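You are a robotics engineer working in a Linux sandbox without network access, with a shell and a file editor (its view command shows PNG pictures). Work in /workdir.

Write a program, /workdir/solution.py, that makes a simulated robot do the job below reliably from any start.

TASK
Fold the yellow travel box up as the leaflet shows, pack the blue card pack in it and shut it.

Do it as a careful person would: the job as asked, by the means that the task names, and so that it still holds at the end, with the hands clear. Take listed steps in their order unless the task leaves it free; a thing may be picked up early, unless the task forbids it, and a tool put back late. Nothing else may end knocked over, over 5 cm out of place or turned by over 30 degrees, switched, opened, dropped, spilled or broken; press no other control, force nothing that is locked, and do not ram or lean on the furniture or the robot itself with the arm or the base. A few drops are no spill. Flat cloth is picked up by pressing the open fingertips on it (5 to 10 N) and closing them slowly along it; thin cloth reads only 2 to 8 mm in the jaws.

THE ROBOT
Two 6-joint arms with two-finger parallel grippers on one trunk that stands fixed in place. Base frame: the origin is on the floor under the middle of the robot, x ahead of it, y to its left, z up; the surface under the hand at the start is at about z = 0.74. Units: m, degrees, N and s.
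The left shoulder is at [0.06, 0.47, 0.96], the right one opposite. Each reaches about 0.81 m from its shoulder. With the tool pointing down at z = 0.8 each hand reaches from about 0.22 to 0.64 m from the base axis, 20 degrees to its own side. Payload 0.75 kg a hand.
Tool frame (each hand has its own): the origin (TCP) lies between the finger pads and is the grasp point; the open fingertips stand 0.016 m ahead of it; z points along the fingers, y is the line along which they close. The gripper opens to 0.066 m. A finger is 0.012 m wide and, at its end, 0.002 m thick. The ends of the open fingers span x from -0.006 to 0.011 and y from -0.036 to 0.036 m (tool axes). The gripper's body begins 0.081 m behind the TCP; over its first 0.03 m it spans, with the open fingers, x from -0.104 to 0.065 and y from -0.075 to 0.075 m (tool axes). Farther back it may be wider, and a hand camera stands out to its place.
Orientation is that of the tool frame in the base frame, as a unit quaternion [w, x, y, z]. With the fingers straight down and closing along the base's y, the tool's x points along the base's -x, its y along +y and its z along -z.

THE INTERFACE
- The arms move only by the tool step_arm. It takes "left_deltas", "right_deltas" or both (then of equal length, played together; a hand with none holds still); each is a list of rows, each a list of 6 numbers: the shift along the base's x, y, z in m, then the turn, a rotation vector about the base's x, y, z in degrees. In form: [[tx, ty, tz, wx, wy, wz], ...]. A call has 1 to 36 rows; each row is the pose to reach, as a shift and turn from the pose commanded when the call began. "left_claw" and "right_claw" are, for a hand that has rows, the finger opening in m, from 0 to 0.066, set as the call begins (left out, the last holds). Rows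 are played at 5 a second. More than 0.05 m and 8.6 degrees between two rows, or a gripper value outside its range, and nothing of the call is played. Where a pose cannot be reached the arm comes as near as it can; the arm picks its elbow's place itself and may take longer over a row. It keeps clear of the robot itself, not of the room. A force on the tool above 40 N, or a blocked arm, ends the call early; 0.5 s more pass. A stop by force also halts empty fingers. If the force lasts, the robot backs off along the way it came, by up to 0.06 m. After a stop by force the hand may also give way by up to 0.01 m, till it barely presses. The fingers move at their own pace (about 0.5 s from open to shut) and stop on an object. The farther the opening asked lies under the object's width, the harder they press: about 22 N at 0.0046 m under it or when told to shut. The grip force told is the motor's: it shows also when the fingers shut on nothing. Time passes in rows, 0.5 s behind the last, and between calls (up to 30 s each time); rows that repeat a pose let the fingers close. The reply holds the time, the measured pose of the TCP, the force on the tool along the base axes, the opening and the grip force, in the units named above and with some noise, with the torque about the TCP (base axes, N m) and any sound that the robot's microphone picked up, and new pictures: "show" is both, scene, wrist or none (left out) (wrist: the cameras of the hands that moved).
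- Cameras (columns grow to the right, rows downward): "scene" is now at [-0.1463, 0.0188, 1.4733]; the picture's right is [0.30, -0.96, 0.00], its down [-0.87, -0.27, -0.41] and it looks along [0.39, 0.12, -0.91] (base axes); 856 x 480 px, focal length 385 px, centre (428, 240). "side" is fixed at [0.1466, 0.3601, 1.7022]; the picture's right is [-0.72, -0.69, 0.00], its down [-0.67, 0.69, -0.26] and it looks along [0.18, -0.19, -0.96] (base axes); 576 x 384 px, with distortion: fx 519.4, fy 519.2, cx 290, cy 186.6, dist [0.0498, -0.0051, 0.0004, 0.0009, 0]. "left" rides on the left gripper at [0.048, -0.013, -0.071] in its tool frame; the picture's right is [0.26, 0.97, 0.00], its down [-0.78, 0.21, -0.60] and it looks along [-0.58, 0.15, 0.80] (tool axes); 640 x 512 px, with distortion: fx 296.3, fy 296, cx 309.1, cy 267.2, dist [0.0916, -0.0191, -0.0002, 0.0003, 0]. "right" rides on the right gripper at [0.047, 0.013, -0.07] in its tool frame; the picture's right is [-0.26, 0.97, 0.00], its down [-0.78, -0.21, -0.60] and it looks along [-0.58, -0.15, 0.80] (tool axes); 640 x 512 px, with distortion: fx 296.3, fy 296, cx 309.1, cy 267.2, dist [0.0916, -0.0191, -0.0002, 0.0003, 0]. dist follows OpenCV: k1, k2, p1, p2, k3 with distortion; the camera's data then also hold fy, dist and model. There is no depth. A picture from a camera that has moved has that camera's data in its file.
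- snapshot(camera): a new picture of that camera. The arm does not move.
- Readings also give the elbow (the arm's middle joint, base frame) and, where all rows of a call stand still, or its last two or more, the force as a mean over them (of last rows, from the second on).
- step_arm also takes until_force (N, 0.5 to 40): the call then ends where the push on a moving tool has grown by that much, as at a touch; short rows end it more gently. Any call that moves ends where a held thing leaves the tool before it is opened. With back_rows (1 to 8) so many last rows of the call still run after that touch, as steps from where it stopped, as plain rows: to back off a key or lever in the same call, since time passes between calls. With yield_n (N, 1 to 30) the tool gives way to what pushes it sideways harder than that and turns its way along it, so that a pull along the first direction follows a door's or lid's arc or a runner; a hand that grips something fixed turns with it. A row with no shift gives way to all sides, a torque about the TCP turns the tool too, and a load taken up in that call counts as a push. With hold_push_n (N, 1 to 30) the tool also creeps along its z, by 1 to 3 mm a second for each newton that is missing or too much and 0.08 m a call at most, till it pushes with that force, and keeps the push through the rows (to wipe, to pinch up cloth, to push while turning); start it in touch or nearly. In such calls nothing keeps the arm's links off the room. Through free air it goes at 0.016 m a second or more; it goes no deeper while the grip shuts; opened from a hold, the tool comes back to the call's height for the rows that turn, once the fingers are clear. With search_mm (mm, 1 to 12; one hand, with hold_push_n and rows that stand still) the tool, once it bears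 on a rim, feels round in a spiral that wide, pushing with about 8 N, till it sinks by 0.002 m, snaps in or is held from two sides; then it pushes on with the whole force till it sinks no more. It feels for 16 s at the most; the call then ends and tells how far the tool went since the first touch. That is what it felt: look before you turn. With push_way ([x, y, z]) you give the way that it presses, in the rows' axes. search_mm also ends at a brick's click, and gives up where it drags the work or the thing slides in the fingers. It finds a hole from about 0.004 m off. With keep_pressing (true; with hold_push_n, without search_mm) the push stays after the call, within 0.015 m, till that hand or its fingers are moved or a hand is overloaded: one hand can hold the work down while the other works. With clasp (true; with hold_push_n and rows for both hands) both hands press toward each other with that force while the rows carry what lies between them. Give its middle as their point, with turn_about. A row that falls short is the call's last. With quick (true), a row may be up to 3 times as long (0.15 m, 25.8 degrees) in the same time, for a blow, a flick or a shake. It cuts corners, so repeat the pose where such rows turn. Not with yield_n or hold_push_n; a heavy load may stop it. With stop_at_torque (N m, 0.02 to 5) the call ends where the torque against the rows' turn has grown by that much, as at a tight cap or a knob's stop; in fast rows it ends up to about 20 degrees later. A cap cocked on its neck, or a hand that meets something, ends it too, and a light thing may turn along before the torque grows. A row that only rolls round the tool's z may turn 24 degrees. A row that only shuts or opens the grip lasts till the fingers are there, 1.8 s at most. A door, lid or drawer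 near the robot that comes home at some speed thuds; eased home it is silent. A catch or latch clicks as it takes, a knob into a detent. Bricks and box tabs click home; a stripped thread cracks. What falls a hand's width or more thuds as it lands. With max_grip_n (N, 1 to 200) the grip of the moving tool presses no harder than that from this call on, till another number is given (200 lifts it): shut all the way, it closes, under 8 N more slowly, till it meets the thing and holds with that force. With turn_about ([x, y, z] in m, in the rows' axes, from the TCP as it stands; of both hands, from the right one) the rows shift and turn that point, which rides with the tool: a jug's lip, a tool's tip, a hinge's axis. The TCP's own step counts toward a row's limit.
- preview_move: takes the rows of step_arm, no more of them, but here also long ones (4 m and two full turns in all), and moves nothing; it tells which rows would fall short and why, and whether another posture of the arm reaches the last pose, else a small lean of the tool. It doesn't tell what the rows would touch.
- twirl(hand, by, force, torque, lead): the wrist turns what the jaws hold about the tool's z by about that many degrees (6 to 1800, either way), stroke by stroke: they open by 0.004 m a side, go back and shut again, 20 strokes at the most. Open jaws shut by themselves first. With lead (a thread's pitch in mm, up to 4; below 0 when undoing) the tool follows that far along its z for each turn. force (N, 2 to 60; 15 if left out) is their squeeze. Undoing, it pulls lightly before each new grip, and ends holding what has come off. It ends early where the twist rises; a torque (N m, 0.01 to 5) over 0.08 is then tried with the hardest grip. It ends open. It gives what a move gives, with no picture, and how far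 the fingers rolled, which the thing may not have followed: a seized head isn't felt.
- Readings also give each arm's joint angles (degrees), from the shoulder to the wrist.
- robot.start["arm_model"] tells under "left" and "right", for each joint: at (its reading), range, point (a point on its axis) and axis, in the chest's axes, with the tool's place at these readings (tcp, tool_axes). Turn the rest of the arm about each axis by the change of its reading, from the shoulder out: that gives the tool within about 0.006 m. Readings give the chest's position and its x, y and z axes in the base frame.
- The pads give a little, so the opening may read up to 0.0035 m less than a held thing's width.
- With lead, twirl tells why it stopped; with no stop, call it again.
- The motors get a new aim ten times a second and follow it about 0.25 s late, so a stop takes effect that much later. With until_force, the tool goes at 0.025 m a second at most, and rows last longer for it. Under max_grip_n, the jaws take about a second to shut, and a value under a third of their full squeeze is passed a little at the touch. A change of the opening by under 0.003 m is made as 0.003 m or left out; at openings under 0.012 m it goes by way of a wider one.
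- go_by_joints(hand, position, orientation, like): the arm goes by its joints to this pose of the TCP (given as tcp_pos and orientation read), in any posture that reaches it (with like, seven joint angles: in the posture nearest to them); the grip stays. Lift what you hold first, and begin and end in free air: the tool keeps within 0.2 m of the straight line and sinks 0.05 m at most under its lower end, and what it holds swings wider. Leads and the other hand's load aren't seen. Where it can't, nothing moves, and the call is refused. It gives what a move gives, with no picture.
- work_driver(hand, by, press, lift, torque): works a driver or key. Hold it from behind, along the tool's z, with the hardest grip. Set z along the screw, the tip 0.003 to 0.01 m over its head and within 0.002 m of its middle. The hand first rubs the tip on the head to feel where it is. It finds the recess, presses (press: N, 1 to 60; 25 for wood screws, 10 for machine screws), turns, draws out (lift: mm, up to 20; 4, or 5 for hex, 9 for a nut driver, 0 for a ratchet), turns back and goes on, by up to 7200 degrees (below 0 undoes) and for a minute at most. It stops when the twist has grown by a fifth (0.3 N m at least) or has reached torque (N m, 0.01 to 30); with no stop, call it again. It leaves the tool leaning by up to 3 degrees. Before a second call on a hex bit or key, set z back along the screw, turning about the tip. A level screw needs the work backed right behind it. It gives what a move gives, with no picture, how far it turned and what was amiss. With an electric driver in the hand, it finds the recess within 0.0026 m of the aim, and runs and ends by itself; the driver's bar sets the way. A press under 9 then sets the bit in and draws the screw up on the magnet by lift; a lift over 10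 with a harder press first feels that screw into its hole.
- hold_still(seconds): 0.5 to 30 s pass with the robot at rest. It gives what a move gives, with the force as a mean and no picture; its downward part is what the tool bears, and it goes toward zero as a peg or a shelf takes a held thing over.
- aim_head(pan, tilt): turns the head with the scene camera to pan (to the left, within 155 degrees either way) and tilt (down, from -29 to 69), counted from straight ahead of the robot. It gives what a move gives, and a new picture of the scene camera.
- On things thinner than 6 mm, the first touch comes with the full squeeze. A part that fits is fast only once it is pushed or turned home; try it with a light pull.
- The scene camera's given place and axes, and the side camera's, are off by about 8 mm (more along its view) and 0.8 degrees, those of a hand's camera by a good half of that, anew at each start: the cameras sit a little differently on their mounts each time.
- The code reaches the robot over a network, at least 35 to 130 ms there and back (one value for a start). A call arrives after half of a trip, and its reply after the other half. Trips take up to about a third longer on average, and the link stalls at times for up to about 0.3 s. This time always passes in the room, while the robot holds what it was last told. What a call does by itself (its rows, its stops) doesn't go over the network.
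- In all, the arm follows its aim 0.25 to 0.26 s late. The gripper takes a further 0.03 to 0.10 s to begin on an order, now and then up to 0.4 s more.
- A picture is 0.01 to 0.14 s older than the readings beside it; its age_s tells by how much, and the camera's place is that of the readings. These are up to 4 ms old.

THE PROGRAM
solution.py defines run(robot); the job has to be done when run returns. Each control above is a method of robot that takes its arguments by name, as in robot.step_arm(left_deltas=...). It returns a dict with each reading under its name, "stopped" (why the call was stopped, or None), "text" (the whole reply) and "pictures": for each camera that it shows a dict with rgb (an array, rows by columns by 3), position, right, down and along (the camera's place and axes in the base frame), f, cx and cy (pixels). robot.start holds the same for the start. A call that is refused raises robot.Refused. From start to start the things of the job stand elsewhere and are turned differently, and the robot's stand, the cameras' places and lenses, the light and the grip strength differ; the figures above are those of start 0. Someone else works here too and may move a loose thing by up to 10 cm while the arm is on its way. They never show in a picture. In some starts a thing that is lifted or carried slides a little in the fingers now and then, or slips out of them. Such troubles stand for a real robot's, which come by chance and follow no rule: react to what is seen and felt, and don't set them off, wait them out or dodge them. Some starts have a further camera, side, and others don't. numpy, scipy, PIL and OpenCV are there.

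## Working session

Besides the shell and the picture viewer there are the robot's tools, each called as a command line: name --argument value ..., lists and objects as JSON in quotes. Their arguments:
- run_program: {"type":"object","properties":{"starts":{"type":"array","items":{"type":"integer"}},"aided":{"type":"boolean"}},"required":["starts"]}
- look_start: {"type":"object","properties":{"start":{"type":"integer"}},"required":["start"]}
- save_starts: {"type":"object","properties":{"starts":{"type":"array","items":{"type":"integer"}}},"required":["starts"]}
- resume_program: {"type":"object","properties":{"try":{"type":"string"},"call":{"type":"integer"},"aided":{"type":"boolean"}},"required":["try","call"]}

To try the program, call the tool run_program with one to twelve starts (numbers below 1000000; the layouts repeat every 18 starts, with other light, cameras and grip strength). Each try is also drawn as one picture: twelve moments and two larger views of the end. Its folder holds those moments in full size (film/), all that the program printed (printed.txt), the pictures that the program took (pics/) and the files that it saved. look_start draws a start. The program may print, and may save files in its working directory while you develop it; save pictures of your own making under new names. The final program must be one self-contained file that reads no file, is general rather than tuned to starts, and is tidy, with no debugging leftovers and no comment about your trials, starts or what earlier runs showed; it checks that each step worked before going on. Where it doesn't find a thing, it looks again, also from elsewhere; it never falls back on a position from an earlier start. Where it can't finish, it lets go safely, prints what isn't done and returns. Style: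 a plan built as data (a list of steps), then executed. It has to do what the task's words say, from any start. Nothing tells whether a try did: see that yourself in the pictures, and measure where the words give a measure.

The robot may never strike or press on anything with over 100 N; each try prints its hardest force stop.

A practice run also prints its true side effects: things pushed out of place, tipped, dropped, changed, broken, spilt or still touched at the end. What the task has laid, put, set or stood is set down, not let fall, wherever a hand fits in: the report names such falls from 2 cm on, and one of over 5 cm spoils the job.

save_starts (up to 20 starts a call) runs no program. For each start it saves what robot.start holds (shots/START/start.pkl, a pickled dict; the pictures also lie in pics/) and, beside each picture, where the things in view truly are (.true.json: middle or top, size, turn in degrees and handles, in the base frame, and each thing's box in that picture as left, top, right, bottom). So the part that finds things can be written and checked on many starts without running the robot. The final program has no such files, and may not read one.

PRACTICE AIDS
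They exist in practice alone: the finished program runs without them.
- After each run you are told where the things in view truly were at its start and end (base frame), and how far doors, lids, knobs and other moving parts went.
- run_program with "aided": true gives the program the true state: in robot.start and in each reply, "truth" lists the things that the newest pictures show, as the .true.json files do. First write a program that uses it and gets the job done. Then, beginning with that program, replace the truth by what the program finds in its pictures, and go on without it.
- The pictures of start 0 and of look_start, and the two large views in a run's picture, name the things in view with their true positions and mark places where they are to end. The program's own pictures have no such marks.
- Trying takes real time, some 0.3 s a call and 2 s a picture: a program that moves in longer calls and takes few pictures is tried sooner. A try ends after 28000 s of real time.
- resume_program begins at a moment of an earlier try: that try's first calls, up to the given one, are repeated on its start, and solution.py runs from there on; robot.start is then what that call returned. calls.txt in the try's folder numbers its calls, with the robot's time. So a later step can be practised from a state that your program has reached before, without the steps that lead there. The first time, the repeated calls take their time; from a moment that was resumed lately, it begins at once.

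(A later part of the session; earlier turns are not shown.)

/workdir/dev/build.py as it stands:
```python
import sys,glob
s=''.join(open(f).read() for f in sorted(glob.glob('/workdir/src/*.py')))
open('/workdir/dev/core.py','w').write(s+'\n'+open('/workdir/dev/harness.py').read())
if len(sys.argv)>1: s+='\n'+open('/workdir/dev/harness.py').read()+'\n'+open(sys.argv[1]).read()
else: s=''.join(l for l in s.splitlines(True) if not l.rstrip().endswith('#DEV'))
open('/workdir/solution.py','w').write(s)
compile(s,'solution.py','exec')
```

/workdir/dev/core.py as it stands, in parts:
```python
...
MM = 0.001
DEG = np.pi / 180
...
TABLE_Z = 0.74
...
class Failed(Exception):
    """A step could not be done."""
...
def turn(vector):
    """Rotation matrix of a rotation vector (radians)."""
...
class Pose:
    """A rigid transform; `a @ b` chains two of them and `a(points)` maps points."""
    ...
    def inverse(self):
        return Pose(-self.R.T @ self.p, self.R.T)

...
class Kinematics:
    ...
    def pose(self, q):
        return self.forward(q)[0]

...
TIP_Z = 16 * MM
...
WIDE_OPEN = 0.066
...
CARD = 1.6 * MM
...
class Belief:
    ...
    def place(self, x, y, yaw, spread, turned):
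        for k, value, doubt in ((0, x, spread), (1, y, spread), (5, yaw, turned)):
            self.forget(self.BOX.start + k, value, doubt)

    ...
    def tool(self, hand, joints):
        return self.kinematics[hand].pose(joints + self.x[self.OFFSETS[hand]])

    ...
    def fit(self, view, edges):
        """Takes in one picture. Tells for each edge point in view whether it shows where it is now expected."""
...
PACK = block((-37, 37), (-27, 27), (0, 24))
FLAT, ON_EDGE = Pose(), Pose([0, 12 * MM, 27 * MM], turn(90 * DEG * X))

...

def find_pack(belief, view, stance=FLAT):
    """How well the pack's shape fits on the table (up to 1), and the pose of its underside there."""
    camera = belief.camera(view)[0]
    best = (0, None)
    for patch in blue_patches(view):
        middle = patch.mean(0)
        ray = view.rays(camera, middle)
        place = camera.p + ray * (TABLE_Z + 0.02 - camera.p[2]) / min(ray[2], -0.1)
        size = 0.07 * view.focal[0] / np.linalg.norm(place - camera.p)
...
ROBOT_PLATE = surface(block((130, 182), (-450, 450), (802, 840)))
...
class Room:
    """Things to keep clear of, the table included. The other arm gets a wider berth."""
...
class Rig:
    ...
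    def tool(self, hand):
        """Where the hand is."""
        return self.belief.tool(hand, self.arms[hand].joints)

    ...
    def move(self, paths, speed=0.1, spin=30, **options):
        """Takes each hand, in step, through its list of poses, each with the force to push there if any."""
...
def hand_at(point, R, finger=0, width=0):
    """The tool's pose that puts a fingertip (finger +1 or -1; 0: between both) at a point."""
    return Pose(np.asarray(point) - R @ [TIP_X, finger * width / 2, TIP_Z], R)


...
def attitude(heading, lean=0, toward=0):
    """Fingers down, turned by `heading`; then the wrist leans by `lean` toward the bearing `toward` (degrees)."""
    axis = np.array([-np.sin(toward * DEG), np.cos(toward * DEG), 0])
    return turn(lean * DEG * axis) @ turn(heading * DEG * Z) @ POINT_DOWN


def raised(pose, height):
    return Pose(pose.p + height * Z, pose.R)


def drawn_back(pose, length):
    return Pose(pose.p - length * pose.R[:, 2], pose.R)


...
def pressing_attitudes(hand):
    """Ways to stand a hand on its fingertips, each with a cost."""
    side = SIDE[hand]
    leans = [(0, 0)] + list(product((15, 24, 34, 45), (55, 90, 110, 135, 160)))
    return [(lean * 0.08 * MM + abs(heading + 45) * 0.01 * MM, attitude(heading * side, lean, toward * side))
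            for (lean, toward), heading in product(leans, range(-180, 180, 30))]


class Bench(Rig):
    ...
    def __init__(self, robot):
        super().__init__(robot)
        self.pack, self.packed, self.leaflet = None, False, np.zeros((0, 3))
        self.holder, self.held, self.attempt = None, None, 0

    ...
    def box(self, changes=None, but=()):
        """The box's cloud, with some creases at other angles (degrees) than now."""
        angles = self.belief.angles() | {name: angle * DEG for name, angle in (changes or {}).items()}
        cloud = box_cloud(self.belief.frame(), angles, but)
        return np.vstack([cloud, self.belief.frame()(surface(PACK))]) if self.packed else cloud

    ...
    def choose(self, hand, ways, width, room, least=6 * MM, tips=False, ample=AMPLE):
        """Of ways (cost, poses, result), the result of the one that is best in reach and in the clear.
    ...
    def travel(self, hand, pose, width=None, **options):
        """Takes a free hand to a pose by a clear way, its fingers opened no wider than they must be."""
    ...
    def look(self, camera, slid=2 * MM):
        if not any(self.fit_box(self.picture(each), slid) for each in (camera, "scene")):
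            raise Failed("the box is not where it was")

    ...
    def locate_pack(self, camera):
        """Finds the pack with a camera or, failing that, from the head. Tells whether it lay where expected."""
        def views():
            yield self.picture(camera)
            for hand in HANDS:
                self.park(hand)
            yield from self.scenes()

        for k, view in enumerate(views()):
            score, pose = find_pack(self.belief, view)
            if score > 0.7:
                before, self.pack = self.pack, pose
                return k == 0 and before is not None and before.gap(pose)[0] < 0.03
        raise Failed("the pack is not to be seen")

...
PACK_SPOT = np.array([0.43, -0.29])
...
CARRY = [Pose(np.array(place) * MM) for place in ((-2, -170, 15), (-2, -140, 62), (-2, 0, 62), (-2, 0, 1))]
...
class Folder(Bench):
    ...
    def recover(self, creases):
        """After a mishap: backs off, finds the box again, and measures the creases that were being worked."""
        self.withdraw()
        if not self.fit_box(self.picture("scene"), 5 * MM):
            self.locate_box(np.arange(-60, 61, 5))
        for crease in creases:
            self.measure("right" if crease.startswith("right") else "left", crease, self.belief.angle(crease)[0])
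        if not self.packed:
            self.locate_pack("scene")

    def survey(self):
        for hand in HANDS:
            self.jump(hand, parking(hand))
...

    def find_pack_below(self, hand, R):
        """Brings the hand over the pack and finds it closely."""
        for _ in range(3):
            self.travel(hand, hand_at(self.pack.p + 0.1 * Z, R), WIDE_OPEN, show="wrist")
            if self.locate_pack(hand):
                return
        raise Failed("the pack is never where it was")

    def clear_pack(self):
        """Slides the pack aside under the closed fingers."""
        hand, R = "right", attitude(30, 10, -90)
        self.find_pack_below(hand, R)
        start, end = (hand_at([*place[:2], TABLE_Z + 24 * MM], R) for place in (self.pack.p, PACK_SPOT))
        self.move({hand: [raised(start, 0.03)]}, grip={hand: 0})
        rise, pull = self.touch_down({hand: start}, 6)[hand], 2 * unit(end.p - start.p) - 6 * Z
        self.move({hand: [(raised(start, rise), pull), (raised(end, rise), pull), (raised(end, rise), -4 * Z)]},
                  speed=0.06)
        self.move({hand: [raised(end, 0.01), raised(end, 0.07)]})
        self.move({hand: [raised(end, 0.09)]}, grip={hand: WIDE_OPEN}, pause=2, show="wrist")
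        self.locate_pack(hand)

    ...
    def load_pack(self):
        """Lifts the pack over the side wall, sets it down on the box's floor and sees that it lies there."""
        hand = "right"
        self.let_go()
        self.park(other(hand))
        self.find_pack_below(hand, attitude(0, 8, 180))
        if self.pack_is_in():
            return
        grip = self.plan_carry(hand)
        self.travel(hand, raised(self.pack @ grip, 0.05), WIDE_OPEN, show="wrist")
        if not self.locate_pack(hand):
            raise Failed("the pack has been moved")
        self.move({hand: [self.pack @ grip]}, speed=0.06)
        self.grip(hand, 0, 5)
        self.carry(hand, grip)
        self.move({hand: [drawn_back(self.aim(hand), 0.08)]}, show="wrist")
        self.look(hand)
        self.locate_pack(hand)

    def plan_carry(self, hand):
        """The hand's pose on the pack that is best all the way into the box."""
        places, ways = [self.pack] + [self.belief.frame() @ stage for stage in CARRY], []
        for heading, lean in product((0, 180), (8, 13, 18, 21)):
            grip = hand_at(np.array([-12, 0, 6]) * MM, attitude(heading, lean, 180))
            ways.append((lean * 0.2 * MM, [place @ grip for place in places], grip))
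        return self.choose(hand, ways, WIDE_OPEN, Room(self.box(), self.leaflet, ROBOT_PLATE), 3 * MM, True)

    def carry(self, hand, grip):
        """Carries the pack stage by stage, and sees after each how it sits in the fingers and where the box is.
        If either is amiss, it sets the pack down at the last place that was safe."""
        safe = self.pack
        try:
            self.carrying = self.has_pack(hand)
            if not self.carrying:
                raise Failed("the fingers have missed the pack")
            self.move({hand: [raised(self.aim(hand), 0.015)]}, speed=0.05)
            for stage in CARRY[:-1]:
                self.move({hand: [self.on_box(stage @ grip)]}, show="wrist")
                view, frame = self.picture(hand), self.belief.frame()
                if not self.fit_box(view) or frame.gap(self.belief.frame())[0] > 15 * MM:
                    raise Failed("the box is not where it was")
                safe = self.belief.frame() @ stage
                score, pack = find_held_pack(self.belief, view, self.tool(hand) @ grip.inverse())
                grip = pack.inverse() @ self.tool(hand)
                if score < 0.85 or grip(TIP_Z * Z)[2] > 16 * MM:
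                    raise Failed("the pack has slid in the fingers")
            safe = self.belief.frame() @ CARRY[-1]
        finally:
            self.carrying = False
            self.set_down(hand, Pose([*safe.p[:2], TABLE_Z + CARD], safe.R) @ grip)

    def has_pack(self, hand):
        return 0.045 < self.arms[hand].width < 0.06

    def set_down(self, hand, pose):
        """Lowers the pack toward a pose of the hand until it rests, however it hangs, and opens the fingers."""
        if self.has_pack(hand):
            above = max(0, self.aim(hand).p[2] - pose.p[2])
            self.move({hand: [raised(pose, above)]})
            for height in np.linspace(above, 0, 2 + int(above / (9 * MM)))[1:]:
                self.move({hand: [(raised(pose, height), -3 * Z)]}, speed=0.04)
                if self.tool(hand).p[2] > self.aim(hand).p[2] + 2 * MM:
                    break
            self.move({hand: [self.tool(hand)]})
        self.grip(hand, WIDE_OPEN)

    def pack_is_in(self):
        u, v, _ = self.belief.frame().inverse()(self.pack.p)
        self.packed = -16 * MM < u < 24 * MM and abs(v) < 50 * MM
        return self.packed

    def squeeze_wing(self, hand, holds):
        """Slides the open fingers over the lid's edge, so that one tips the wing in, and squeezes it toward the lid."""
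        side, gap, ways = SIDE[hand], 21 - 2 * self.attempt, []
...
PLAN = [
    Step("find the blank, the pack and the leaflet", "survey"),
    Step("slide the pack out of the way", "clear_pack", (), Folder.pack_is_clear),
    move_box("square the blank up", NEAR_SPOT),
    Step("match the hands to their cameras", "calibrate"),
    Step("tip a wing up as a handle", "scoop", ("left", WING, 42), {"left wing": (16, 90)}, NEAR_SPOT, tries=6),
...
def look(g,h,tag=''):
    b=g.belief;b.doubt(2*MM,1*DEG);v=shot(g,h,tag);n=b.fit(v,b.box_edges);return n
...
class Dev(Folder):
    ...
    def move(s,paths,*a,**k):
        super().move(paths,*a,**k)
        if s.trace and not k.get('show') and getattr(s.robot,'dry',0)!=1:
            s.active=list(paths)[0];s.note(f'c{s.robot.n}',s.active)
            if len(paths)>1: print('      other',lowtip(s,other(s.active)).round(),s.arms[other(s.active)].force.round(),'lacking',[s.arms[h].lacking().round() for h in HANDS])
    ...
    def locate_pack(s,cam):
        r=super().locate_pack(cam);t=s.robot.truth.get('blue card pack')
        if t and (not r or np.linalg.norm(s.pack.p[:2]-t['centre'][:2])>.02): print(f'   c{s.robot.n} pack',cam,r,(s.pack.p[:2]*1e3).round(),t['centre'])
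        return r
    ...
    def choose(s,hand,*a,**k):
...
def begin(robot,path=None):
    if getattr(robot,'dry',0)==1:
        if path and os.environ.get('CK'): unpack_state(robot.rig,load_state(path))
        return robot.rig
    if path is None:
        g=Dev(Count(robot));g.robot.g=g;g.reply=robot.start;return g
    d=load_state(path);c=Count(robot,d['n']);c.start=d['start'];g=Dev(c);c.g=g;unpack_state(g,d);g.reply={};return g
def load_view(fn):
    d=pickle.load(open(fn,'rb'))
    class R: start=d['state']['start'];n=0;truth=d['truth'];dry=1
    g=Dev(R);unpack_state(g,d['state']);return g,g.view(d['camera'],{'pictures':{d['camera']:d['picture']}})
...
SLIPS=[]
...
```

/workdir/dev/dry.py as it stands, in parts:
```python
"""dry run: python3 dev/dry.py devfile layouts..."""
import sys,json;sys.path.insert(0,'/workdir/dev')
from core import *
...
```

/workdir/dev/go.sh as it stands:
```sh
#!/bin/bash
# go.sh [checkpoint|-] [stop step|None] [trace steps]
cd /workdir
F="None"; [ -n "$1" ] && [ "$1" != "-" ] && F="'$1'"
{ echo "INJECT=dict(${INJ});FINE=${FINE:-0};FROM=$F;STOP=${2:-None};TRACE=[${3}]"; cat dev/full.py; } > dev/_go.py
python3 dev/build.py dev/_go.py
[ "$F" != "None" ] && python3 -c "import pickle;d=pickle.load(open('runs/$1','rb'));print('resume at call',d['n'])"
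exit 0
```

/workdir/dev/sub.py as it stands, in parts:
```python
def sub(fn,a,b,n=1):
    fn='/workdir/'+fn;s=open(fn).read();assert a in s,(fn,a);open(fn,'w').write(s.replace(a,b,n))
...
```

```bash
cd /workdir; cp -r src src_v8; cat > /tmp/ed.py <<'EOF'
import sys
sys.path.insert(0,'/workdir/dev')
from sub import *
sub('src/45_bench.py','''        self.pack, self.packed, self.leaflet = None, False, np.zeros((0, 3))
''','''        self.pack, self.stances, self.laid, self.packed = None, [FLAT], False, False
        self.leaflet = np.zeros((0, 3))
''')
sub('src/45_bench.py','''            score, pose = find_pack(self.belief, view)
            if score > 0.7:''','''            score, pose = max((find_pack(self.belief, view, stance) for stance in self.stances), key=lambda fit: fit[0])
            if score > 0.7:''')
sub('src/50_job.py','''        if not self.packed:
            self.locate_pack("scene")

    def survey''','''        if not self.packed:
            with suppress(Failed):
                self.locate_pack("scene")

    def survey''')
sub('src/50_job.py','''            self.travel(hand, hand_at(self.pack.p + 0.1 * Z, R), WIDE_OPEN, show="wrist")
''','''            self.travel(hand, hand_at(self.pack_top() + 0.076 * Z, R), WIDE_OPEN, show="wrist")
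''')
sub('src/50_job.py','''    def find_pack_below(self, hand, R):''','''    def pack_top(self):
        corners = self.pack(PACK)
        return np.array([*corners.mean(0)[:2], corners[:, 2].max()])

    def find_pack_below(self, hand, R):''')
sub('src/50_job.py','''    def clear_pack(self):
        """Slides the pack aside under the closed fingers."""
        hand, R = "right", attitude(30, 10, -90)
        self.find_pack_below(hand, R)
        start, end = (hand_at([*place[:2], TABLE_Z + 24 * MM], R) for place in (self.pack.p, PACK_SPOT))
        self.move({hand: [raised(start, 0.03)]}, grip={hand: 0})
''','''    def clear_pack(self):
        hand, R = "right", attitude(30, 10, -90)
        self.find_pack_below(hand, R)
        top = self.pack_top()
        self.slide_pack(hand, hand_at(top, R), hand_at([*PACK_SPOT, top[2]], R))

    def slide_pack(self, hand, start, end):
        """Slides the pack under the closed fingers, from one pose of the hand to another."""
        self.move({hand: [raised(start, 0.03)]}, grip={hand: 0})
''')
sub('src/50_job.py','''        if self.pack_is_in():
            return
        grip = self.plan_carry(hand)
''','''        if self.pack_is_in():
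            return
        stages = CARRY[-2:] if self.free_pack(hand) else CARRY
        grip = self.plan_carry(hand, stages)
''')
sub('src/50_job.py','''        self.carry(hand, grip)
''','''        self.carry(hand, grip, stages)
''')
sub('src/50_job.py','''    def plan_carry(self, hand):
        """The hand's pose on the pack that is best all the way into the box."""
        places, ways = [self.pack] + [self.belief.frame() @ stage for stage in CARRY], []
''','''    def free_pack(self, hand):
        """Draws the pack away from a wall that it lies near, which also lays it flat. Tells if it is in the box."""
        for _ in range(4):
            frame = self.belief.frame()
            u, v, w = frame.inverse()(self.pack_top()) / MM
            inside = abs(u) < 56 and abs(v) < 87
            if w < 35 and (abs(v) < 22 if inside else abs(u) > 110 or abs(v) > 160):
                return inside
            places = [np.array([u, each, w]) * MM for each in (v, np.sign(v) * (-10 if inside else max(185, abs(v) + 50)))]
            ways = []
            for cost, R in pressing_attitudes(hand):
                start, end = (frame @ hand_at(place, R) for place in places)
                ways.append((cost, [raised(start, 0.03), start, end, raised(end, 0.09)], (start, end)))
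            start, end = self.choose(hand, ways, 0, Room(self.box(), self.leaflet, ROBOT_PLATE), tips=True)
            self.travel(hand, raised(start, 0.03), 0)
            self.slide_pack(hand, start, end)
            self.look(hand, 5 * MM)
            self.find_pack_below(hand, attitude(0, 8, 180))
        raise Failed("the pack stays by the wall")

    def plan_carry(self, hand, stages):
        """The hand's pose on the pack that is best all the way into the box."""
        places, ways = [self.pack] + [self.belief.frame() @ stage for stage in stages], []
''')
sub('src/50_job.py','''    def carry(self, hand, grip):''','''    def carry(self, hand, grip, stages):''')
sub('src/50_job.py','''        safe = self.pack
        try:''','''        safe, self.stances = self.pack, [FLAT, ON_EDGE]
        try:''')
sub('src/50_job.py','''            for stage in CARRY[:-1]:''','''            for stage in stages[:-1]:''')
sub('src/50_job.py','''            safe = self.belief.frame() @ CARRY[-1]
        finally:
            self.carrying = False
            self.set_down(hand, Pose([*safe.p[:2], TABLE_Z + CARD], safe.R) @ grip)
''','''            safe = self.belief.frame() @ stages[-1]
        finally:
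            self.carrying = False
            self.set_down(hand, lowered(safe) @ grip)
            self.pack = lowered(self.tool(hand) @ grip.inverse())
''')
sub('src/50_job.py','''            self.move({hand: [self.tool(hand)]})
        self.grip(hand, WIDE_OPEN)

    def pack_is_in(self):
        u, v, _ = self.belief.frame().inverse()(self.pack.p)
        self.packed = -16 * MM < u < 24 * MM and abs(v) < 50 * MM
        return self.packed
''','''            self.move({hand: [self.tool(hand)]})
        self.laid = self.has_pack(hand)
        self.grip(hand, WIDE_OPEN)

    def pack_is_in(self):
        """Whether the pack lies flat, clear of the flaps to come. One that has fallen in is set down anew if it can be."""
        corners = self.belief.frame().inverse()(self.pack(PACK)) / MM
        self.packed = np.all(np.abs(corners - [5, 0, 0]) < [59, 77, 35]) and (self.laid or self.attempt > 3)
        return self.packed
''')
sub('src/40_motion.py','''def drawn_back(pose, length):''','''def lowered(pose):
    return Pose([*pose.p[:2], TABLE_Z + CARD], pose.R)


def drawn_back(pose, length):''')
EOF
python3 /tmp/ed.py; grep -n "SLIPS" -A14 dev/core.py | sed -n 1,60p
```

```text
2409:SLIPS=[]
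2410-_move=Dev.move
2411-def slipping(s,paths,*a,**k):
2412:    """SLIPS: (v, w, opening) in mm: the fingers loosen when the carried pack passes there"""
2413:    if SLIPS and s.carrying and 'right' in paths:
2414:        v,w,opening=SLIPS[0];F=s.belief.frame().inverse();A=s.aim('right');B=paths['right'][-1];B=B[0] if isinstance(B,tuple) else B
2415-        a0,b0=F(A(TIP_Z*Z))*1e3-[0,0,6],F(B(TIP_Z*Z))*1e3-[0,0,6]
2416-        if a0[1]<v<=b0[1] and abs((a0[2]+b0[2])/2-w)<20:
2417:            SLIPS.pop(0);_move(s,{'right':[A.toward(B,(v-a0[1])/(b0[1]-a0[1]))]});_move(s,{'right':[s.aim('right')]},grip={'right':opening*MM});_move(s,{'right':[s.aim('right')]},grip={'right':0},pause=2)
2418-            s.note('SLIP','right');t=s.robot.truth.get('blue card pack');print('   pack',t and ((F(t['centre'])*1e3).round(),t['yaw']+90,t['tilt']))
2419-    _move(s,paths,*a,**k)
2420-Dev.move=slipping
2421-_recover=Dev.recover
2422-def recovering(s,*a):
2423-    try: _recover(s,*a)
2424-    finally:
2425-        t=s.robot.truth.get('blue card pack');F=s.belief.frame().inverse();print('   recovered: pack',(F(s.pack.p)*1e3).round(),'true',t and ((F(t['centre'])*1e3).round(),t['yaw']+90,t['tilt']),s.errors())
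2426-Dev.recover=recovering
```

```bash
cd /workdir; INJ="slips=[(-127,62,60),(-80,62,60)]" dev/go.sh 108_start217/ck_26.pkl 27
```

```text
resume at call 286
```

resume_program --try "108_start217" --call 286 --aided true

```text
start 217: the program crashed; ended at 855 s after 0 calls; force stops 0; side effects: none; picture: runs/111_start217/film.png
truly, at the start (base frame, m): yellow travel box middle [0.344, 0.162, 0.741], turned -84.0 degrees; blue card pack middle [0.366, -0.159, 0.752], turned -93.0 degrees; yellow travel box inside top [0.348, 0.162, 0.742], turned -84.0 degrees; yellow travel box left back ear middle [0.41, 0.282, 0.741], turned to 0.0 degrees (shut 90.0, open 0.0); yellow travel box left lid wing middle [0.493, 0.277, 0.741], turned to 0.0 degrees (shut 90.0, open 0.0); yellow travel box left wall top middle [0.329, 0.301, 0.741], turned to 0.0 degrees (shut 90.0, open 0.0); yellow travel box left outer wall middle [0.332, 0.275, 0.741], turned to -0.0 degrees (shut 90.0, open 0.0); yellow travel box left inner wall middle [0.326, 0.326, 0.741], turned to 0.0 degrees (shut 90.0, open 0.0); yellow travel box back wall middle [0.423, 0.17, 0.741], turned to -0.0 degrees (shut 90.0, open 0.0); yellow travel box lid middle [0.501, 0.178, 0.741], turned to -0.0 degrees (shut 90.0, open 0.0); yellow travel box right front ear middle [0.278, 0.041, 0.741], turned to -0.0 degrees (shut 90.0, open 0.0); yellow travel box left front ear middle [0.254, 0.265, 0.741], turned to -0.0 degrees (shut 90.0, open 0.0); yellow travel box right inner wall middle [0.361, -0.003, 0.741], turned to 0.0 degrees (shut 90.0, open 0.0); yellow travel box right wall top middle [0.358, 0.022, 0.741], turned to 0.0 degrees (shut 90.0, open 0.0); yellow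 travel box right outer wall middle [0.355, 0.048, 0.741], turned to 0.0 degrees (shut 90.0, open 0.0); yellow travel box tuck flap middle [0.576, 0.185, 0.741], turned to -0.0 degrees (shut 90.0, open 0.0)
truly, at the end (base frame, m): yellow travel box middle [0.358, 0.025, 0.741], turned -91.0 degrees; blue card pack middle [0.42, -0.289, 0.752], turned -93.0 degrees; yellow travel box inside top [0.362, 0.025, 0.742], turned -91.0 degrees; yellow travel box right wall top middle [0.357, -0.064, 0.788], turned to 87.6 degrees (shut 90.0, open 0.0); yellow travel box left wall top middle [0.359, 0.114, 0.788], turned to 88.3 degrees (shut 90.0, open 0.0); yellow travel box left lid wing middle [0.434, 0.123, 0.843], turned to 16.4 degrees (shut 90.0, open 0.0); yellow travel box right lid wing middle [0.436, -0.076, 0.841], turned to 0.1 degrees (shut 90.0, open 0.0); yellow travel box right inner wall middle [0.357, -0.061, 0.765], turned to 91.5 degrees (shut 90.0, open 0.0); yellow travel box left inner wall middle [0.359, 0.112, 0.765], turned to 92.2 degrees (shut 90.0, open 0.0); yellow travel box right outer wall middle [0.357, -0.066, 0.765], turned to 89.4 degrees (shut 90.0, open 0.0); yellow travel box left outer wall middle [0.359, 0.116, 0.765], turned to 89.5 degrees (shut 90.0, open 0.0); yellow travel box left front ear middle [0.327, 0.114, 0.763], turned to 89.5 degrees (shut 90.0, open 0.0); yellow travel box right front ear middle [0.325, -0.063, 0.763], turned to 89.5 degrees (shut 90.0, open 0.0); yellow travel box lid middle [0.436, 0.024, 0.838], turned to -22.6 degrees (shut 90.0, open 0.0); yellow travel box front wall middle [0.302, 0.026, 0.764], turned to 89.4 degrees (shut 90.0, open 0.0); yellow travel box tuck flap middle [0.466, 0.023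, 0.908], turned to 0.1 degrees (shut 90.0, open 0.0)
truly, parts that move: yellow travel box left back ear turns from 90 (shut) to 0 (open) degrees: 0 at the start, 0 to 0 on the way, 0 at the end; yellow travel box left lid wing turns from 90 (shut) to 0 (open) degrees: 0 at the start, 0 to 16.4 on the way, 16.4 at the end; yellow travel box left wall top turns from 90 (shut) to 0 (open) degrees: 0 at the start, 0 to 88.3 on the way, 88.3 at the end; yellow travel box left outer wall turns from 90 (shut) to 0 (open) degrees: -0 at the start, -0 to 89.5 on the way, 89.5 at the end; yellow travel box left inner wall turns from 90 (shut) to 0 (open) degrees: 0 at the start, 0 to 92.2 on the way, 92.2 at the end; yellow travel box back wall turns from 90 (shut) to 0 (open) degrees: -0 at the start, -0 to -0 on the way, -0 at the end; yellow travel box lid turns from 90 (shut) to 0 (open) degrees: -0 at the start, -22.6 to -0 on the way, -22.6 at the end; yellow travel box right front ear turns from 90 (shut) to 0 (open) degrees: -0 at the start, -0 to 89.5 on the way, 89.5 at the end
Traceback (most recent call last):
  File "solution.py", line 2487, in run
    g.ck('%02d'%k);n=g.robot.n;g.trace=k in TRACE
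    ~~~~^^^^^^^^^^
  File "solution.py", line 2381, in ck
    pickle.dump(pack_state(s),open(f'ck_{name}.pkl','wb'));
    ~~~~~~~~~~~^^^^^^^^^^^^^^^^^^^^^^^^^^^^^^^^^^^^^^^^^^^
_pickle.PicklingError: Can't pickle <class '<run_path>.Pose'>: import of module '<run_path>' failed
```

```bash
cd /workdir; cat > /tmp/ed.py <<'EOF'
import sys
sys.path.insert(0,'/workdir/dev')
from sub import *
sub('src/45_bench.py','''        self.pack, self.stances, self.laid, self.packed = None, [FLAT], False, False
        self.leaflet = np.zeros((0, 3))
''','''        self.pack, self.laid, self.packed, self.leaflet = None, False, False, np.zeros((0, 3))
''')
sub('src/45_bench.py','for stance in self.stances)','for stance in STANCES)')
sub('src/50_job.py','safe, self.stances = self.pack, [FLAT, ON_EDGE]','safe = self.pack')
sub('src/35_things.py','FLAT, ON_EDGE = Pose(), Pose([0, 12 * MM, 27 * MM], turn(90 * DEG * X))','STANCES = Pose(), Pose([0, 12 * MM, 27 * MM], turn(90 * DEG * X))  # flat, and on a long edge')
sub('src/35_things.py','view, stance=FLAT):','view, stance):')
EOF
python3 /tmp/ed.py; grep -n "find_pack(" dev/*.py | grep -v "^dev/core.py\|^dev/_go" | head; grep -n "def pack_state" -A12 dev/core.py | cut -c1-220; grep -n "def locate_pack" -A6 dev/core.py | tail -8 | cut -c1-240;  INJ="slips=[(-127,62,60),(-80,62,60)]" dev/go.sh 108_start217/ck_26.pkl 27
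```

```text
dev/_t.py:7:    g.find_pack_below('right',attitude(0,8,180));F=g.belief.frame().inverse();print('pack',(F(g.pack.p)*1e3).round(),find_pack(g.belief,g.picture('right'))[0]);g.note('end','right');g.note('end','scene')
dev/packs.py:12:    s,p=find_pack(g.belief,v)
dev/t5.py:10:    q,p=find_pack(b,v);t=time.time()-t;e=(p.p-T['blue card pack']['centre'])[:2]*1e3
dev/t_slip.py:6:    g.find_pack_below('right',attitude(0,8,180));F=g.belief.frame().inverse();print('pack',(F(g.pack.p)*1e3).round(),find_pack(g.belief,g.picture('right'))[0]);g.note('end','right');g.note('end','scene')
2329:def pack_state(g):
2330-    enc=lambda v:('POSE',v.p,v.R) if isinstance(v,Pose) else v
2331-    return dict(n=g.robot.n,arms={h:{k:enc(v) for k,v in a.__dict__.items() if k!='kinematics'} for h,a in g.arms.items()},x=g.belief.x.copy(),P=g.belief.P.copy(),locked=set(g.belief.locked),
2332-      own={k:enc(v) for k,v in g.__dict__.items() if k not in('robot','arms','belief','reply','trace','verbose')},start={k:v for k,v in g.robot.start.items() if k not in('pictures','truth')})
2333-def unpack_state(g,d):
2334-    dec=lambda v:Pose(*v[1:]) if isinstance(v,tuple) and len(v)==3 and isinstance(v[0],str) and v[0]=='POSE' else v
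2335-    g.belief.x,g.belief.P=d['x'].copy(),d['P'].copy();g.belief.locked=set(d.get('locked',()))
2336-    for h,a in d['arms'].items():
2337-        g.arms[h].adrift=False
2338-        for k,v in a.items(): setattr(g.arms[h],k,dec(v))
2339-    for k,v in d['own'].items(): setattr(g,k,dec(v))
2340-class Dev(Folder):
2341-    verbose=False;active='left';trace=False
--
2363:    def locate_pack(s,cam):
2364-        r=super().locate_pack(cam);t=s.robot.truth.get('blue card pack')
2365-        if t and (not r or np.linalg.norm(s.pack.p[:2]-t['centre'][:2])>.02): print(f'   c{s.robot.n} pack',cam,r,(s.pack.p[:2]*1e3).round(),t['centre'])
2366-        return r
2367-    def errors(s):
2368-        T=s.robot.truth;b=T.get('yellow travel box');out=''
2369-        if b: out='box %.0f %.0f %.0f'%(b['centre'][0]*1e3,b['centre'][1]*1e3,b['yaw']+90)+(' TILT %s'%b['tilt'] if b['tilt'] else '')
resume at call 286
```

resume_program --try "108_start217" --call 286 --aided true

```text
start 217: the program ran to its end; ended at 1027 s after 100 calls; force stops 0; side effects: blue card pack was let fall 4 cm into its place; picture: runs/112_start217/film.png
truly, at the start (base frame, m): yellow travel box middle [0.344, 0.162, 0.741], turned -84.0 degrees; blue card pack middle [0.366, -0.159, 0.752], turned -93.0 degrees; yellow travel box inside top [0.348, 0.162, 0.742], turned -84.0 degrees; yellow travel box left back ear middle [0.41, 0.282, 0.741], turned to 0.0 degrees (shut 90.0, open 0.0); yellow travel box left lid wing middle [0.493, 0.277, 0.741], turned to 0.0 degrees (shut 90.0, open 0.0); yellow travel box left wall top middle [0.329, 0.301, 0.741], turned to 0.0 degrees (shut 90.0, open 0.0); yellow travel box left outer wall middle [0.332, 0.275, 0.741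], turned to -0.0 degrees (shut 90.0, open 0.0); yellow travel box left inner wall middle [0.326, 0.326, 0.741], turned to 0.0 degrees (shut 90.0, open 0.0); yellow travel box back wall middle [0.423, 0.17, 0.741], turned to -0.0 degrees (shut 90.0, open 0.0); yellow travel box lid middle [0.501, 0.178, 0.741], turned to -0.0 degrees (shut 90.0, open 0.0); yellow travel box right front ear middle [0.278, 0.041, 0.741], turned to -0.0 degrees (shut 90.0, open 0.0); yellow travel box left front ear middle [0.254, 0.265, 0.741], turned to -0.0 degrees (shut 90.0, open 0.0); yellow travel box right inner wall middle [0.361, -0.003, 0.741], turned to 0.0 degrees (shut 90.0, open 0.0); yellow travel box right wall top middle [0.358, 0.022, 0.741], turned to 0.0 degrees (shut 90.0, open 0.0); yellow travel box right outer wall middle [0.355, 0.048, 0.741], turned to 0.0 degrees (shut 90.0, open 0.0); yellow travel box tuck flap middle [0.576, 0.185, 0.741], turned to -0.0 degrees (shut 90.0, open 0.0)
truly, at the end (base frame, m): yellow travel box middle [0.358, 0.027, 0.741], turned -92.0 degrees; blue card pack middle [0.351, -0.002, 0.754], turned 89.0 degrees; yellow travel box inside top [0.362, 0.027, 0.742], turned -92.0 degrees; yellow travel box lid middle [0.436, 0.024, 0.838], turned to -22.6 degrees (shut 90.0, open 0.0); yellow travel box right wall top middle [0.355, -0.061, 0.788], turned to 87.7 degrees (shut 90.0, open 0.0); yellow travel box right lid wing middle [0.433, -0.075, 0.841], turned to 0.1 degrees (shut 90.0, open 0.0); yellow travel box back wall middle [0.414, 0.025, 0.765], turned to 89.4 degrees (shut 90.0, open 0.0); yellow travel box right inner wall middle [0.355, -0.059, 0.765], turned to 91.5 degrees (shut 90.0, open 0.0); yellow travel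 box right outer wall middle [0.355, -0.064, 0.765], turned to 89.4 degrees (shut 90.0, open 0.0); yellow travel box tuck flap middle [0.466, 0.023, 0.908], turned to 0.1 degrees (shut 90.0, open 0.0); yellow travel box front wall middle [0.302, 0.029, 0.764], turned to 89.5 degrees (shut 90.0, open 0.0); yellow travel box right front ear middle [0.323, -0.06, 0.763], turned to 89.5 degrees (shut 90.0, open 0.0); yellow travel box left wall top middle [0.361, 0.116, 0.788], turned to 88.2 degrees (shut 90.0, open 0.0); yellow travel box left lid wing middle [0.436, 0.123, 0.843], turned to 16.4 degrees (shut 90.0, open 0.0); yellow travel box left inner wall middle [0.361, 0.114, 0.765], turned to 92.1 degrees (shut 90.0, open 0.0); yellow travel box left outer wall middle [0.361, 0.118, 0.765], turned to 89.5 degrees (shut 90.0, open 0.0)
truly, parts that move: yellow travel box left back ear turns from 90 (shut) to 0 (open) degrees: 0 at the start, 0 to 90.2 on the way, 89.5 at the end; yellow travel box left lid wing turns from 90 (shut) to 0 (open) degrees: 0 at the start, 0 to 16.4 on the way, 16.4 at the end; yellow travel box left wall top turns from 90 (shut) to 0 (open) degrees: 0 at the start, 0 to 88.3 on the way, 88.2 at the end; yellow travel box left outer wall turns from 90 (shut) to 0 (open) degrees: -0 at the start, -0 to 90.5 on the way, 89.5 at the end; yellow travel box left inner wall turns from 90 (shut) to 0 (open) degrees: 0 at the start, 0 to 92.2 on the way, 92.1 at the end; yellow travel box back wall turns from 90 (shut) to 0 (open) degrees: -0 at the start, -0 to 89.4 on the way, 89.4 at the end; yellow travel box lid turns from 90 (shut) to 0 (open) degrees: -0 at the start, -22.6 to -0 on the way, -22.6 at the end; yellow travel box right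 front ear turns from 90 (shut) to 0 (open) degrees: -0 at the start, -0 to 89.7 on the way, 89.5 at the end
[0] SLIP r: tip [ -21. -127.   63.] f [-2. -3.  0.] w0  box 358 25 -1 t0 back=89 front=89 lfe=90 li=92 lo=90 lt=88 lid=-23 rbe=90 ri=92 ro=89 rt=88
   pack (array([  -7., -133.,   11.]), -1.0, 0)
Trying to put the pack in the box: the pack has slid in the fingers.
   c304 pack scene False [ 363. -101.] [0.356, -0.104, 0.752]
   recovered: pack [   3. -130.   -1.] true (array([  -4., -133.,   11.]), -1.0, 0) box 358 25 -1 lid=-23 li=92 lw=16 ri=92
   c317 pack right False [ 274. -101.] [0.27, -0.106, 0.752]
   c326 pack right False [ 276. -151.] [0.27, -0.155, 0.752]
[1] SLIP r: tip [-18. -80.  66.] f [1. 0. 0.] w0  box 358 25 -1 t0 lbe=90 rfe=90
   pack (array([-10., -73.,  28.]), 188.0, 90)
Trying to put the pack in the box: the pack has slid in the fingers.
   c342 pack scene False [373. -29.] [0.352, -0.043, 0.769]
   recovered: pack [ 12. -58.  26.] true (array([ -9., -72.,  28.]), 188.0, 90) box 358 25 -1 lid=-23 li=92 lw=16 ri=92
   c351 pack right False [358.  -1.] [0.351, -0.004, 0.754]
   c360 pack right False [357.  38.] [0.354, 0.028, 0.754]
   c369 pack right False [357.  73.] [0.354, 0.063, 0.754]
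Trying to put the pack in the box: the right hand cannot reach [0.36 0.07 0.86].
   recovered: pack [  8. -29.  -1.] true (array([ -9., -33.,  13.]), 181.0, 180) box 360 92 0 lid=-23 li=92 lw=16 ri=92
Trying to put the pack in the box: the right hand cannot reach [0.37 0.07 0.86].
   c383 pack scene False [369.   2.] [0.351, -0.002, 0.754]
   recovered: pack [  8. -29.  -1.] true (array([-10., -34.,  13.]), 179.0, 180) box 358 27 -2 lid=-23 li=92 lw=16 ri=92
#26 c286 put the pack in the box x5: box 358 27 -2 lid=-23 li=92 lw=16 ri=92
END box [0.358, 0.027, 0.741] -2 t0 back=89 front=90 li=92 lo=90 lt=88 lw=16 lid=-23 rfe=90 ri=92 ro=89 rt=88
```

```bash
cd /workdir; sed -n 15,45p runs/112_start217/calls.txt | cut -c1-200; ls runs/112_start217/pics | head -40
```

```text
15 29.3 s step_arm
16 30.7 s step_arm
17 32.6 s step_arm
18 34.1 s step_arm
19 35.7 s step_arm
20 37.7 s step_arm
21 40.8 s step_arm
22 42.2 s step_arm
23 43.5 s step_arm
24 44.3 s step_arm
25 47.7 s step_arm
26 49.6 s step_arm
27 52.2 s step_arm
28 53.8 s step_arm
29 57.2 s step_arm
30 63.0 s step_arm
31 64.8 s step_arm
32 66.4 s step_arm
33 70.1 s step_arm
34 75.9 s step_arm
35 87.4 s step_arm
36 91.4 s step_arm
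37 93.5 s step_arm
38 94.8 s step_arm
39 100.8 s step_arm
40 101.6 s step_arm
41 103.6 s step_arm
42 105.8 s step_arm
43 107.5 s step_arm
44 109.1 s step_arm
45 111.7 s step_arm
336_left.json
336_left.png
336_right.json
336_right.png
339_right.json
339_right.png
340_right.json
340_right.png
344_right.json
344_right.png
345_right.json
345_right.png
349_right.json
349_right.png
350_right.json
350_right.png
353_scene.json
353_scene.png
354_scene.json
354_scene.png
355_right.json
355_right.png
367_right.json
367_right.png
368_right.json
368_right.png
376_right.json
376_right.png
377_right.json
377_right.png
378_right.json
378_right.png
382_right.json
382_right.png
383_right.json
383_right.png
388_right.json
388_right.png
389_right.json
389_right.png
```

```bash
cd /workdir; sed -n 300,330p runs/112_start217/calls.txt | cut -c1-100; cat dev/vw.py | head -30; ls runs/112_start217/film
```

```text
300 883.4 s step_arm
301 885.5 s step_arm
302 890.4 s step_arm
303 890.5 s snapshot
304 890.7 s snapshot
305 893.7 s step_arm
306 895.6 s step_arm
307 897.9 s step_arm
308 898.7 s step_arm
309 899.6 s step_arm
310 900.8 s step_arm
311 901.6 s step_arm
312 902.3 s step_arm
313 903.1 s step_arm
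314 904.0 s step_arm
315 906.0 s step_arm
316 907.6 s step_arm
317 909.0 s step_arm
318 912.4 s step_arm
319 914.1 s step_arm
320 916.6 s step_arm
321 917.4 s step_arm
322 918.5 s step_arm
323 919.8 s step_arm
324 921.8 s step_arm
325 923.3 s step_arm
326 924.7 s step_arm
327 927.7 s step_arm
328 929.1 s step_arm
329 931.0 s step_arm
330 933.0 s step_arm
"""vw.py out.png cols viewfiles... : belief overlay (as before the fit; F=1 after)"""
import sys;sys.path.insert(0,'/workdir/dev')
from core import *
ims=[]
for fn in sys.argv[3:]:
    fn=glob.glob('/workdir/runs/'+fn.replace(':','/views/')+'*')[0]
    g,v=load_view(fn)
    if os.environ.get('T'): g.truths()
    if os.environ.get('F'): g.fit_box(v)
    im=overlay(g.belief,v) if not os.environ.get('RAW') else (255*(v.rgb/255.)**.7).astype(np.uint8)
    if v.camera=='scene':
        c=v.project(v.stated,g.belief.frame()([0.02,0,.05])).astype(int);x0=np.clip(c[0]-120,0,im.shape[1]-240);y0=np.clip(c[1]-96,0,im.shape[0]-192);im=cv2.resize(im[y0:y0+192,x0:x0+240],(640,512),interpolation=cv2.INTER_CUBIC)
    else: im=im[::-1,::-1].copy()
    s=float(os.environ.get('S',1));im=cv2.resize(im,None,fx=s,fy=s,interpolation=cv2.INTER_AREA)
    cv2.putText(im,fn.split('/')[3][4:]+' '+os.path.basename(fn)[:-4],(5,16),0,.5,(255,255,255),1);ims.append(im)
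    print(os.path.basename(fn),g.errors(),'seen',getattr(g,'seen',None))
sheet(ims,sys.argv[1],int(sys.argv[2]))
00_853s.png
01_890s.png
02_891s.png
03_939s.png
04_948s.png
05_948s.png
06_1000s.png
07_1001s.png
08_1021s.png
09_1021s.png
10_1027s.png
11_1027s.png
```

View /workdir/runs/112_start217/film.png

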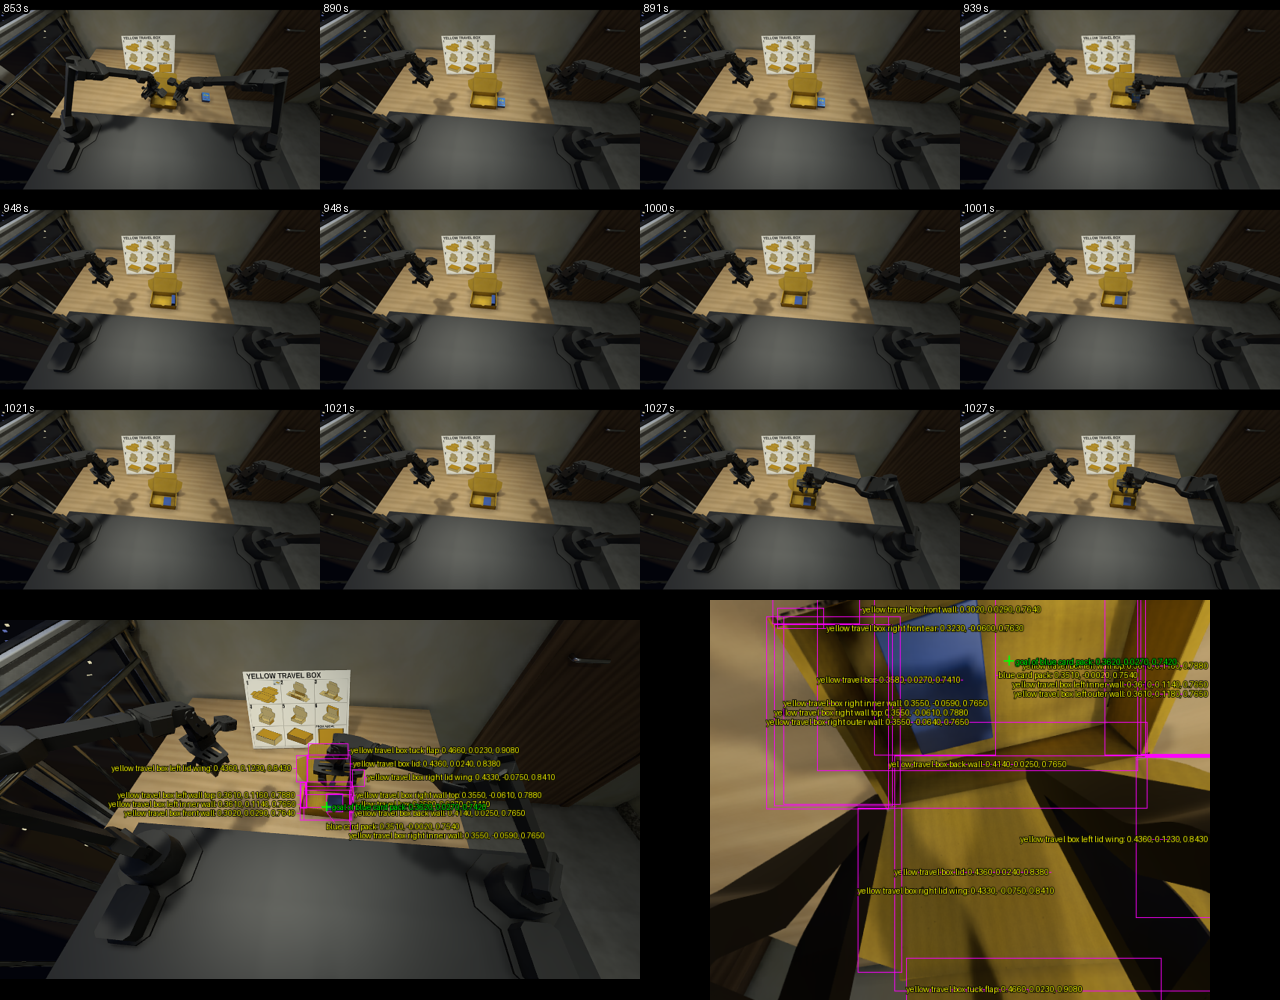

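```bash
cd /workdir; ls runs/112_start217/views | head -30; RAW=1 S=.6 python3 dev/vw.py /tmp/a.png 3 112_start217:306 112_start217:317 112_start217:319
```

```text
289_right.pkl
290_right.pkl
294_right.pkl
295_right.pkl
299_right.pkl
300_right.pkl
303_scene.pkl
304_scene.pkl
305_right.pkl
317_right.pkl
318_right.pkl
326_right.pkl
327_right.pkl
328_right.pkl
332_right.pkl
333_right.pkl
337_right.pkl
338_right.pkl
341_scene.pkl
342_scene.pkl
343_right.pkl
351_right.pkl
352_right.pkl
360_right.pkl
361_right.pkl
369_right.pkl
371_scene.pkl
372_scene.pkl
373_left.pkl
375_right.pklTraceback (most recent call last):
  File "/workdir/dev/vw.py", line 6, in <module>
    fn=glob.glob('/workdir/runs/'+fn.replace(':','/views/')+'*')[0]
       ~~~~~~~~~~~~~~~~~~~~~~~~~~~~~~~~~~~~~~~~~~~~~~~~~~~~~~~~~^^^
IndexError: list index out of range
```

```bash
cd /workdir; RAW=1 S=.66 python3 dev/vw.py /tmp/a.png 3 112_start217:305 112_start217:317 112_start217:318; cat > /tmp/t.py <<'EOF'
import sys;sys.path.insert(0,'/workdir/dev')
from core import *
g,v=load_view(glob.glob('/workdir/runs/112_start217/views/305*')[0])
for s in STANCES:
    q,p=find_pack(g.belief,v,s);print(q,p.p)
EOF
python3 /tmp/t.py
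```

```text
305_right.pkl box 358 25 -1 lid=-23 li=92 lw=16 ri=92 seen (np.int64(317), np.float64(0.9491017964071856))
317_right.pkl box 358 25 -1 lid=-23 li=92 lw=16 ri=92 seen (np.int64(317), np.float64(0.9491017964071856))
318_right.pkl box 358 25 -1 lid=-23 li=92 ri=92 seen (np.int64(209), np.float64(0.806949806949807))
0.9590516090393066 [ 0.36 -0.1   0.74]
0.5676516890525818 [ 0.35 -0.08  0.77]
```

View /tmp/a.png

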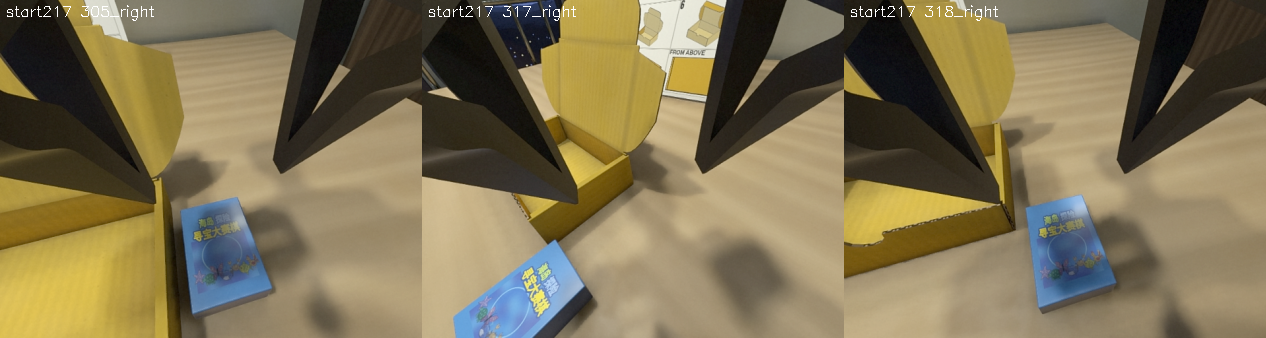

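```bash
cd /workdir; cat > dev/_t.py <<'EOF'
def run(robot):
    SLIPS.extend([(-127,62,60)])
    g=begin(robot,'108_start217/ck_26.pkl')
    step=PLAN[26]
    g.attempt=0
    with suppress(Failed): g.load_pack()
    g.recover(())
    old=Dev.follow
    def follow(s,*a,**k):
        old(s,*a,**k);r=s.reply;s.robot.snapshot(camera='scene');t=s.robot.truth.get('blue card pack');s.reply=r
        T=s.tool('right');print(s.robot.n,'tip',(T(TIP_Z*Z)*1e3).round(),'z',T.R[:,2].round(2),'f',s.arms['right'].force.round(),t and t['centre'])
    Dev.follow=follow
    g.find_pack_below('right',attitude(0,8,180))
    g.free_pack('right')
EOF
python3 dev/build.py dev/_t.py
```

```text
(no output)
```

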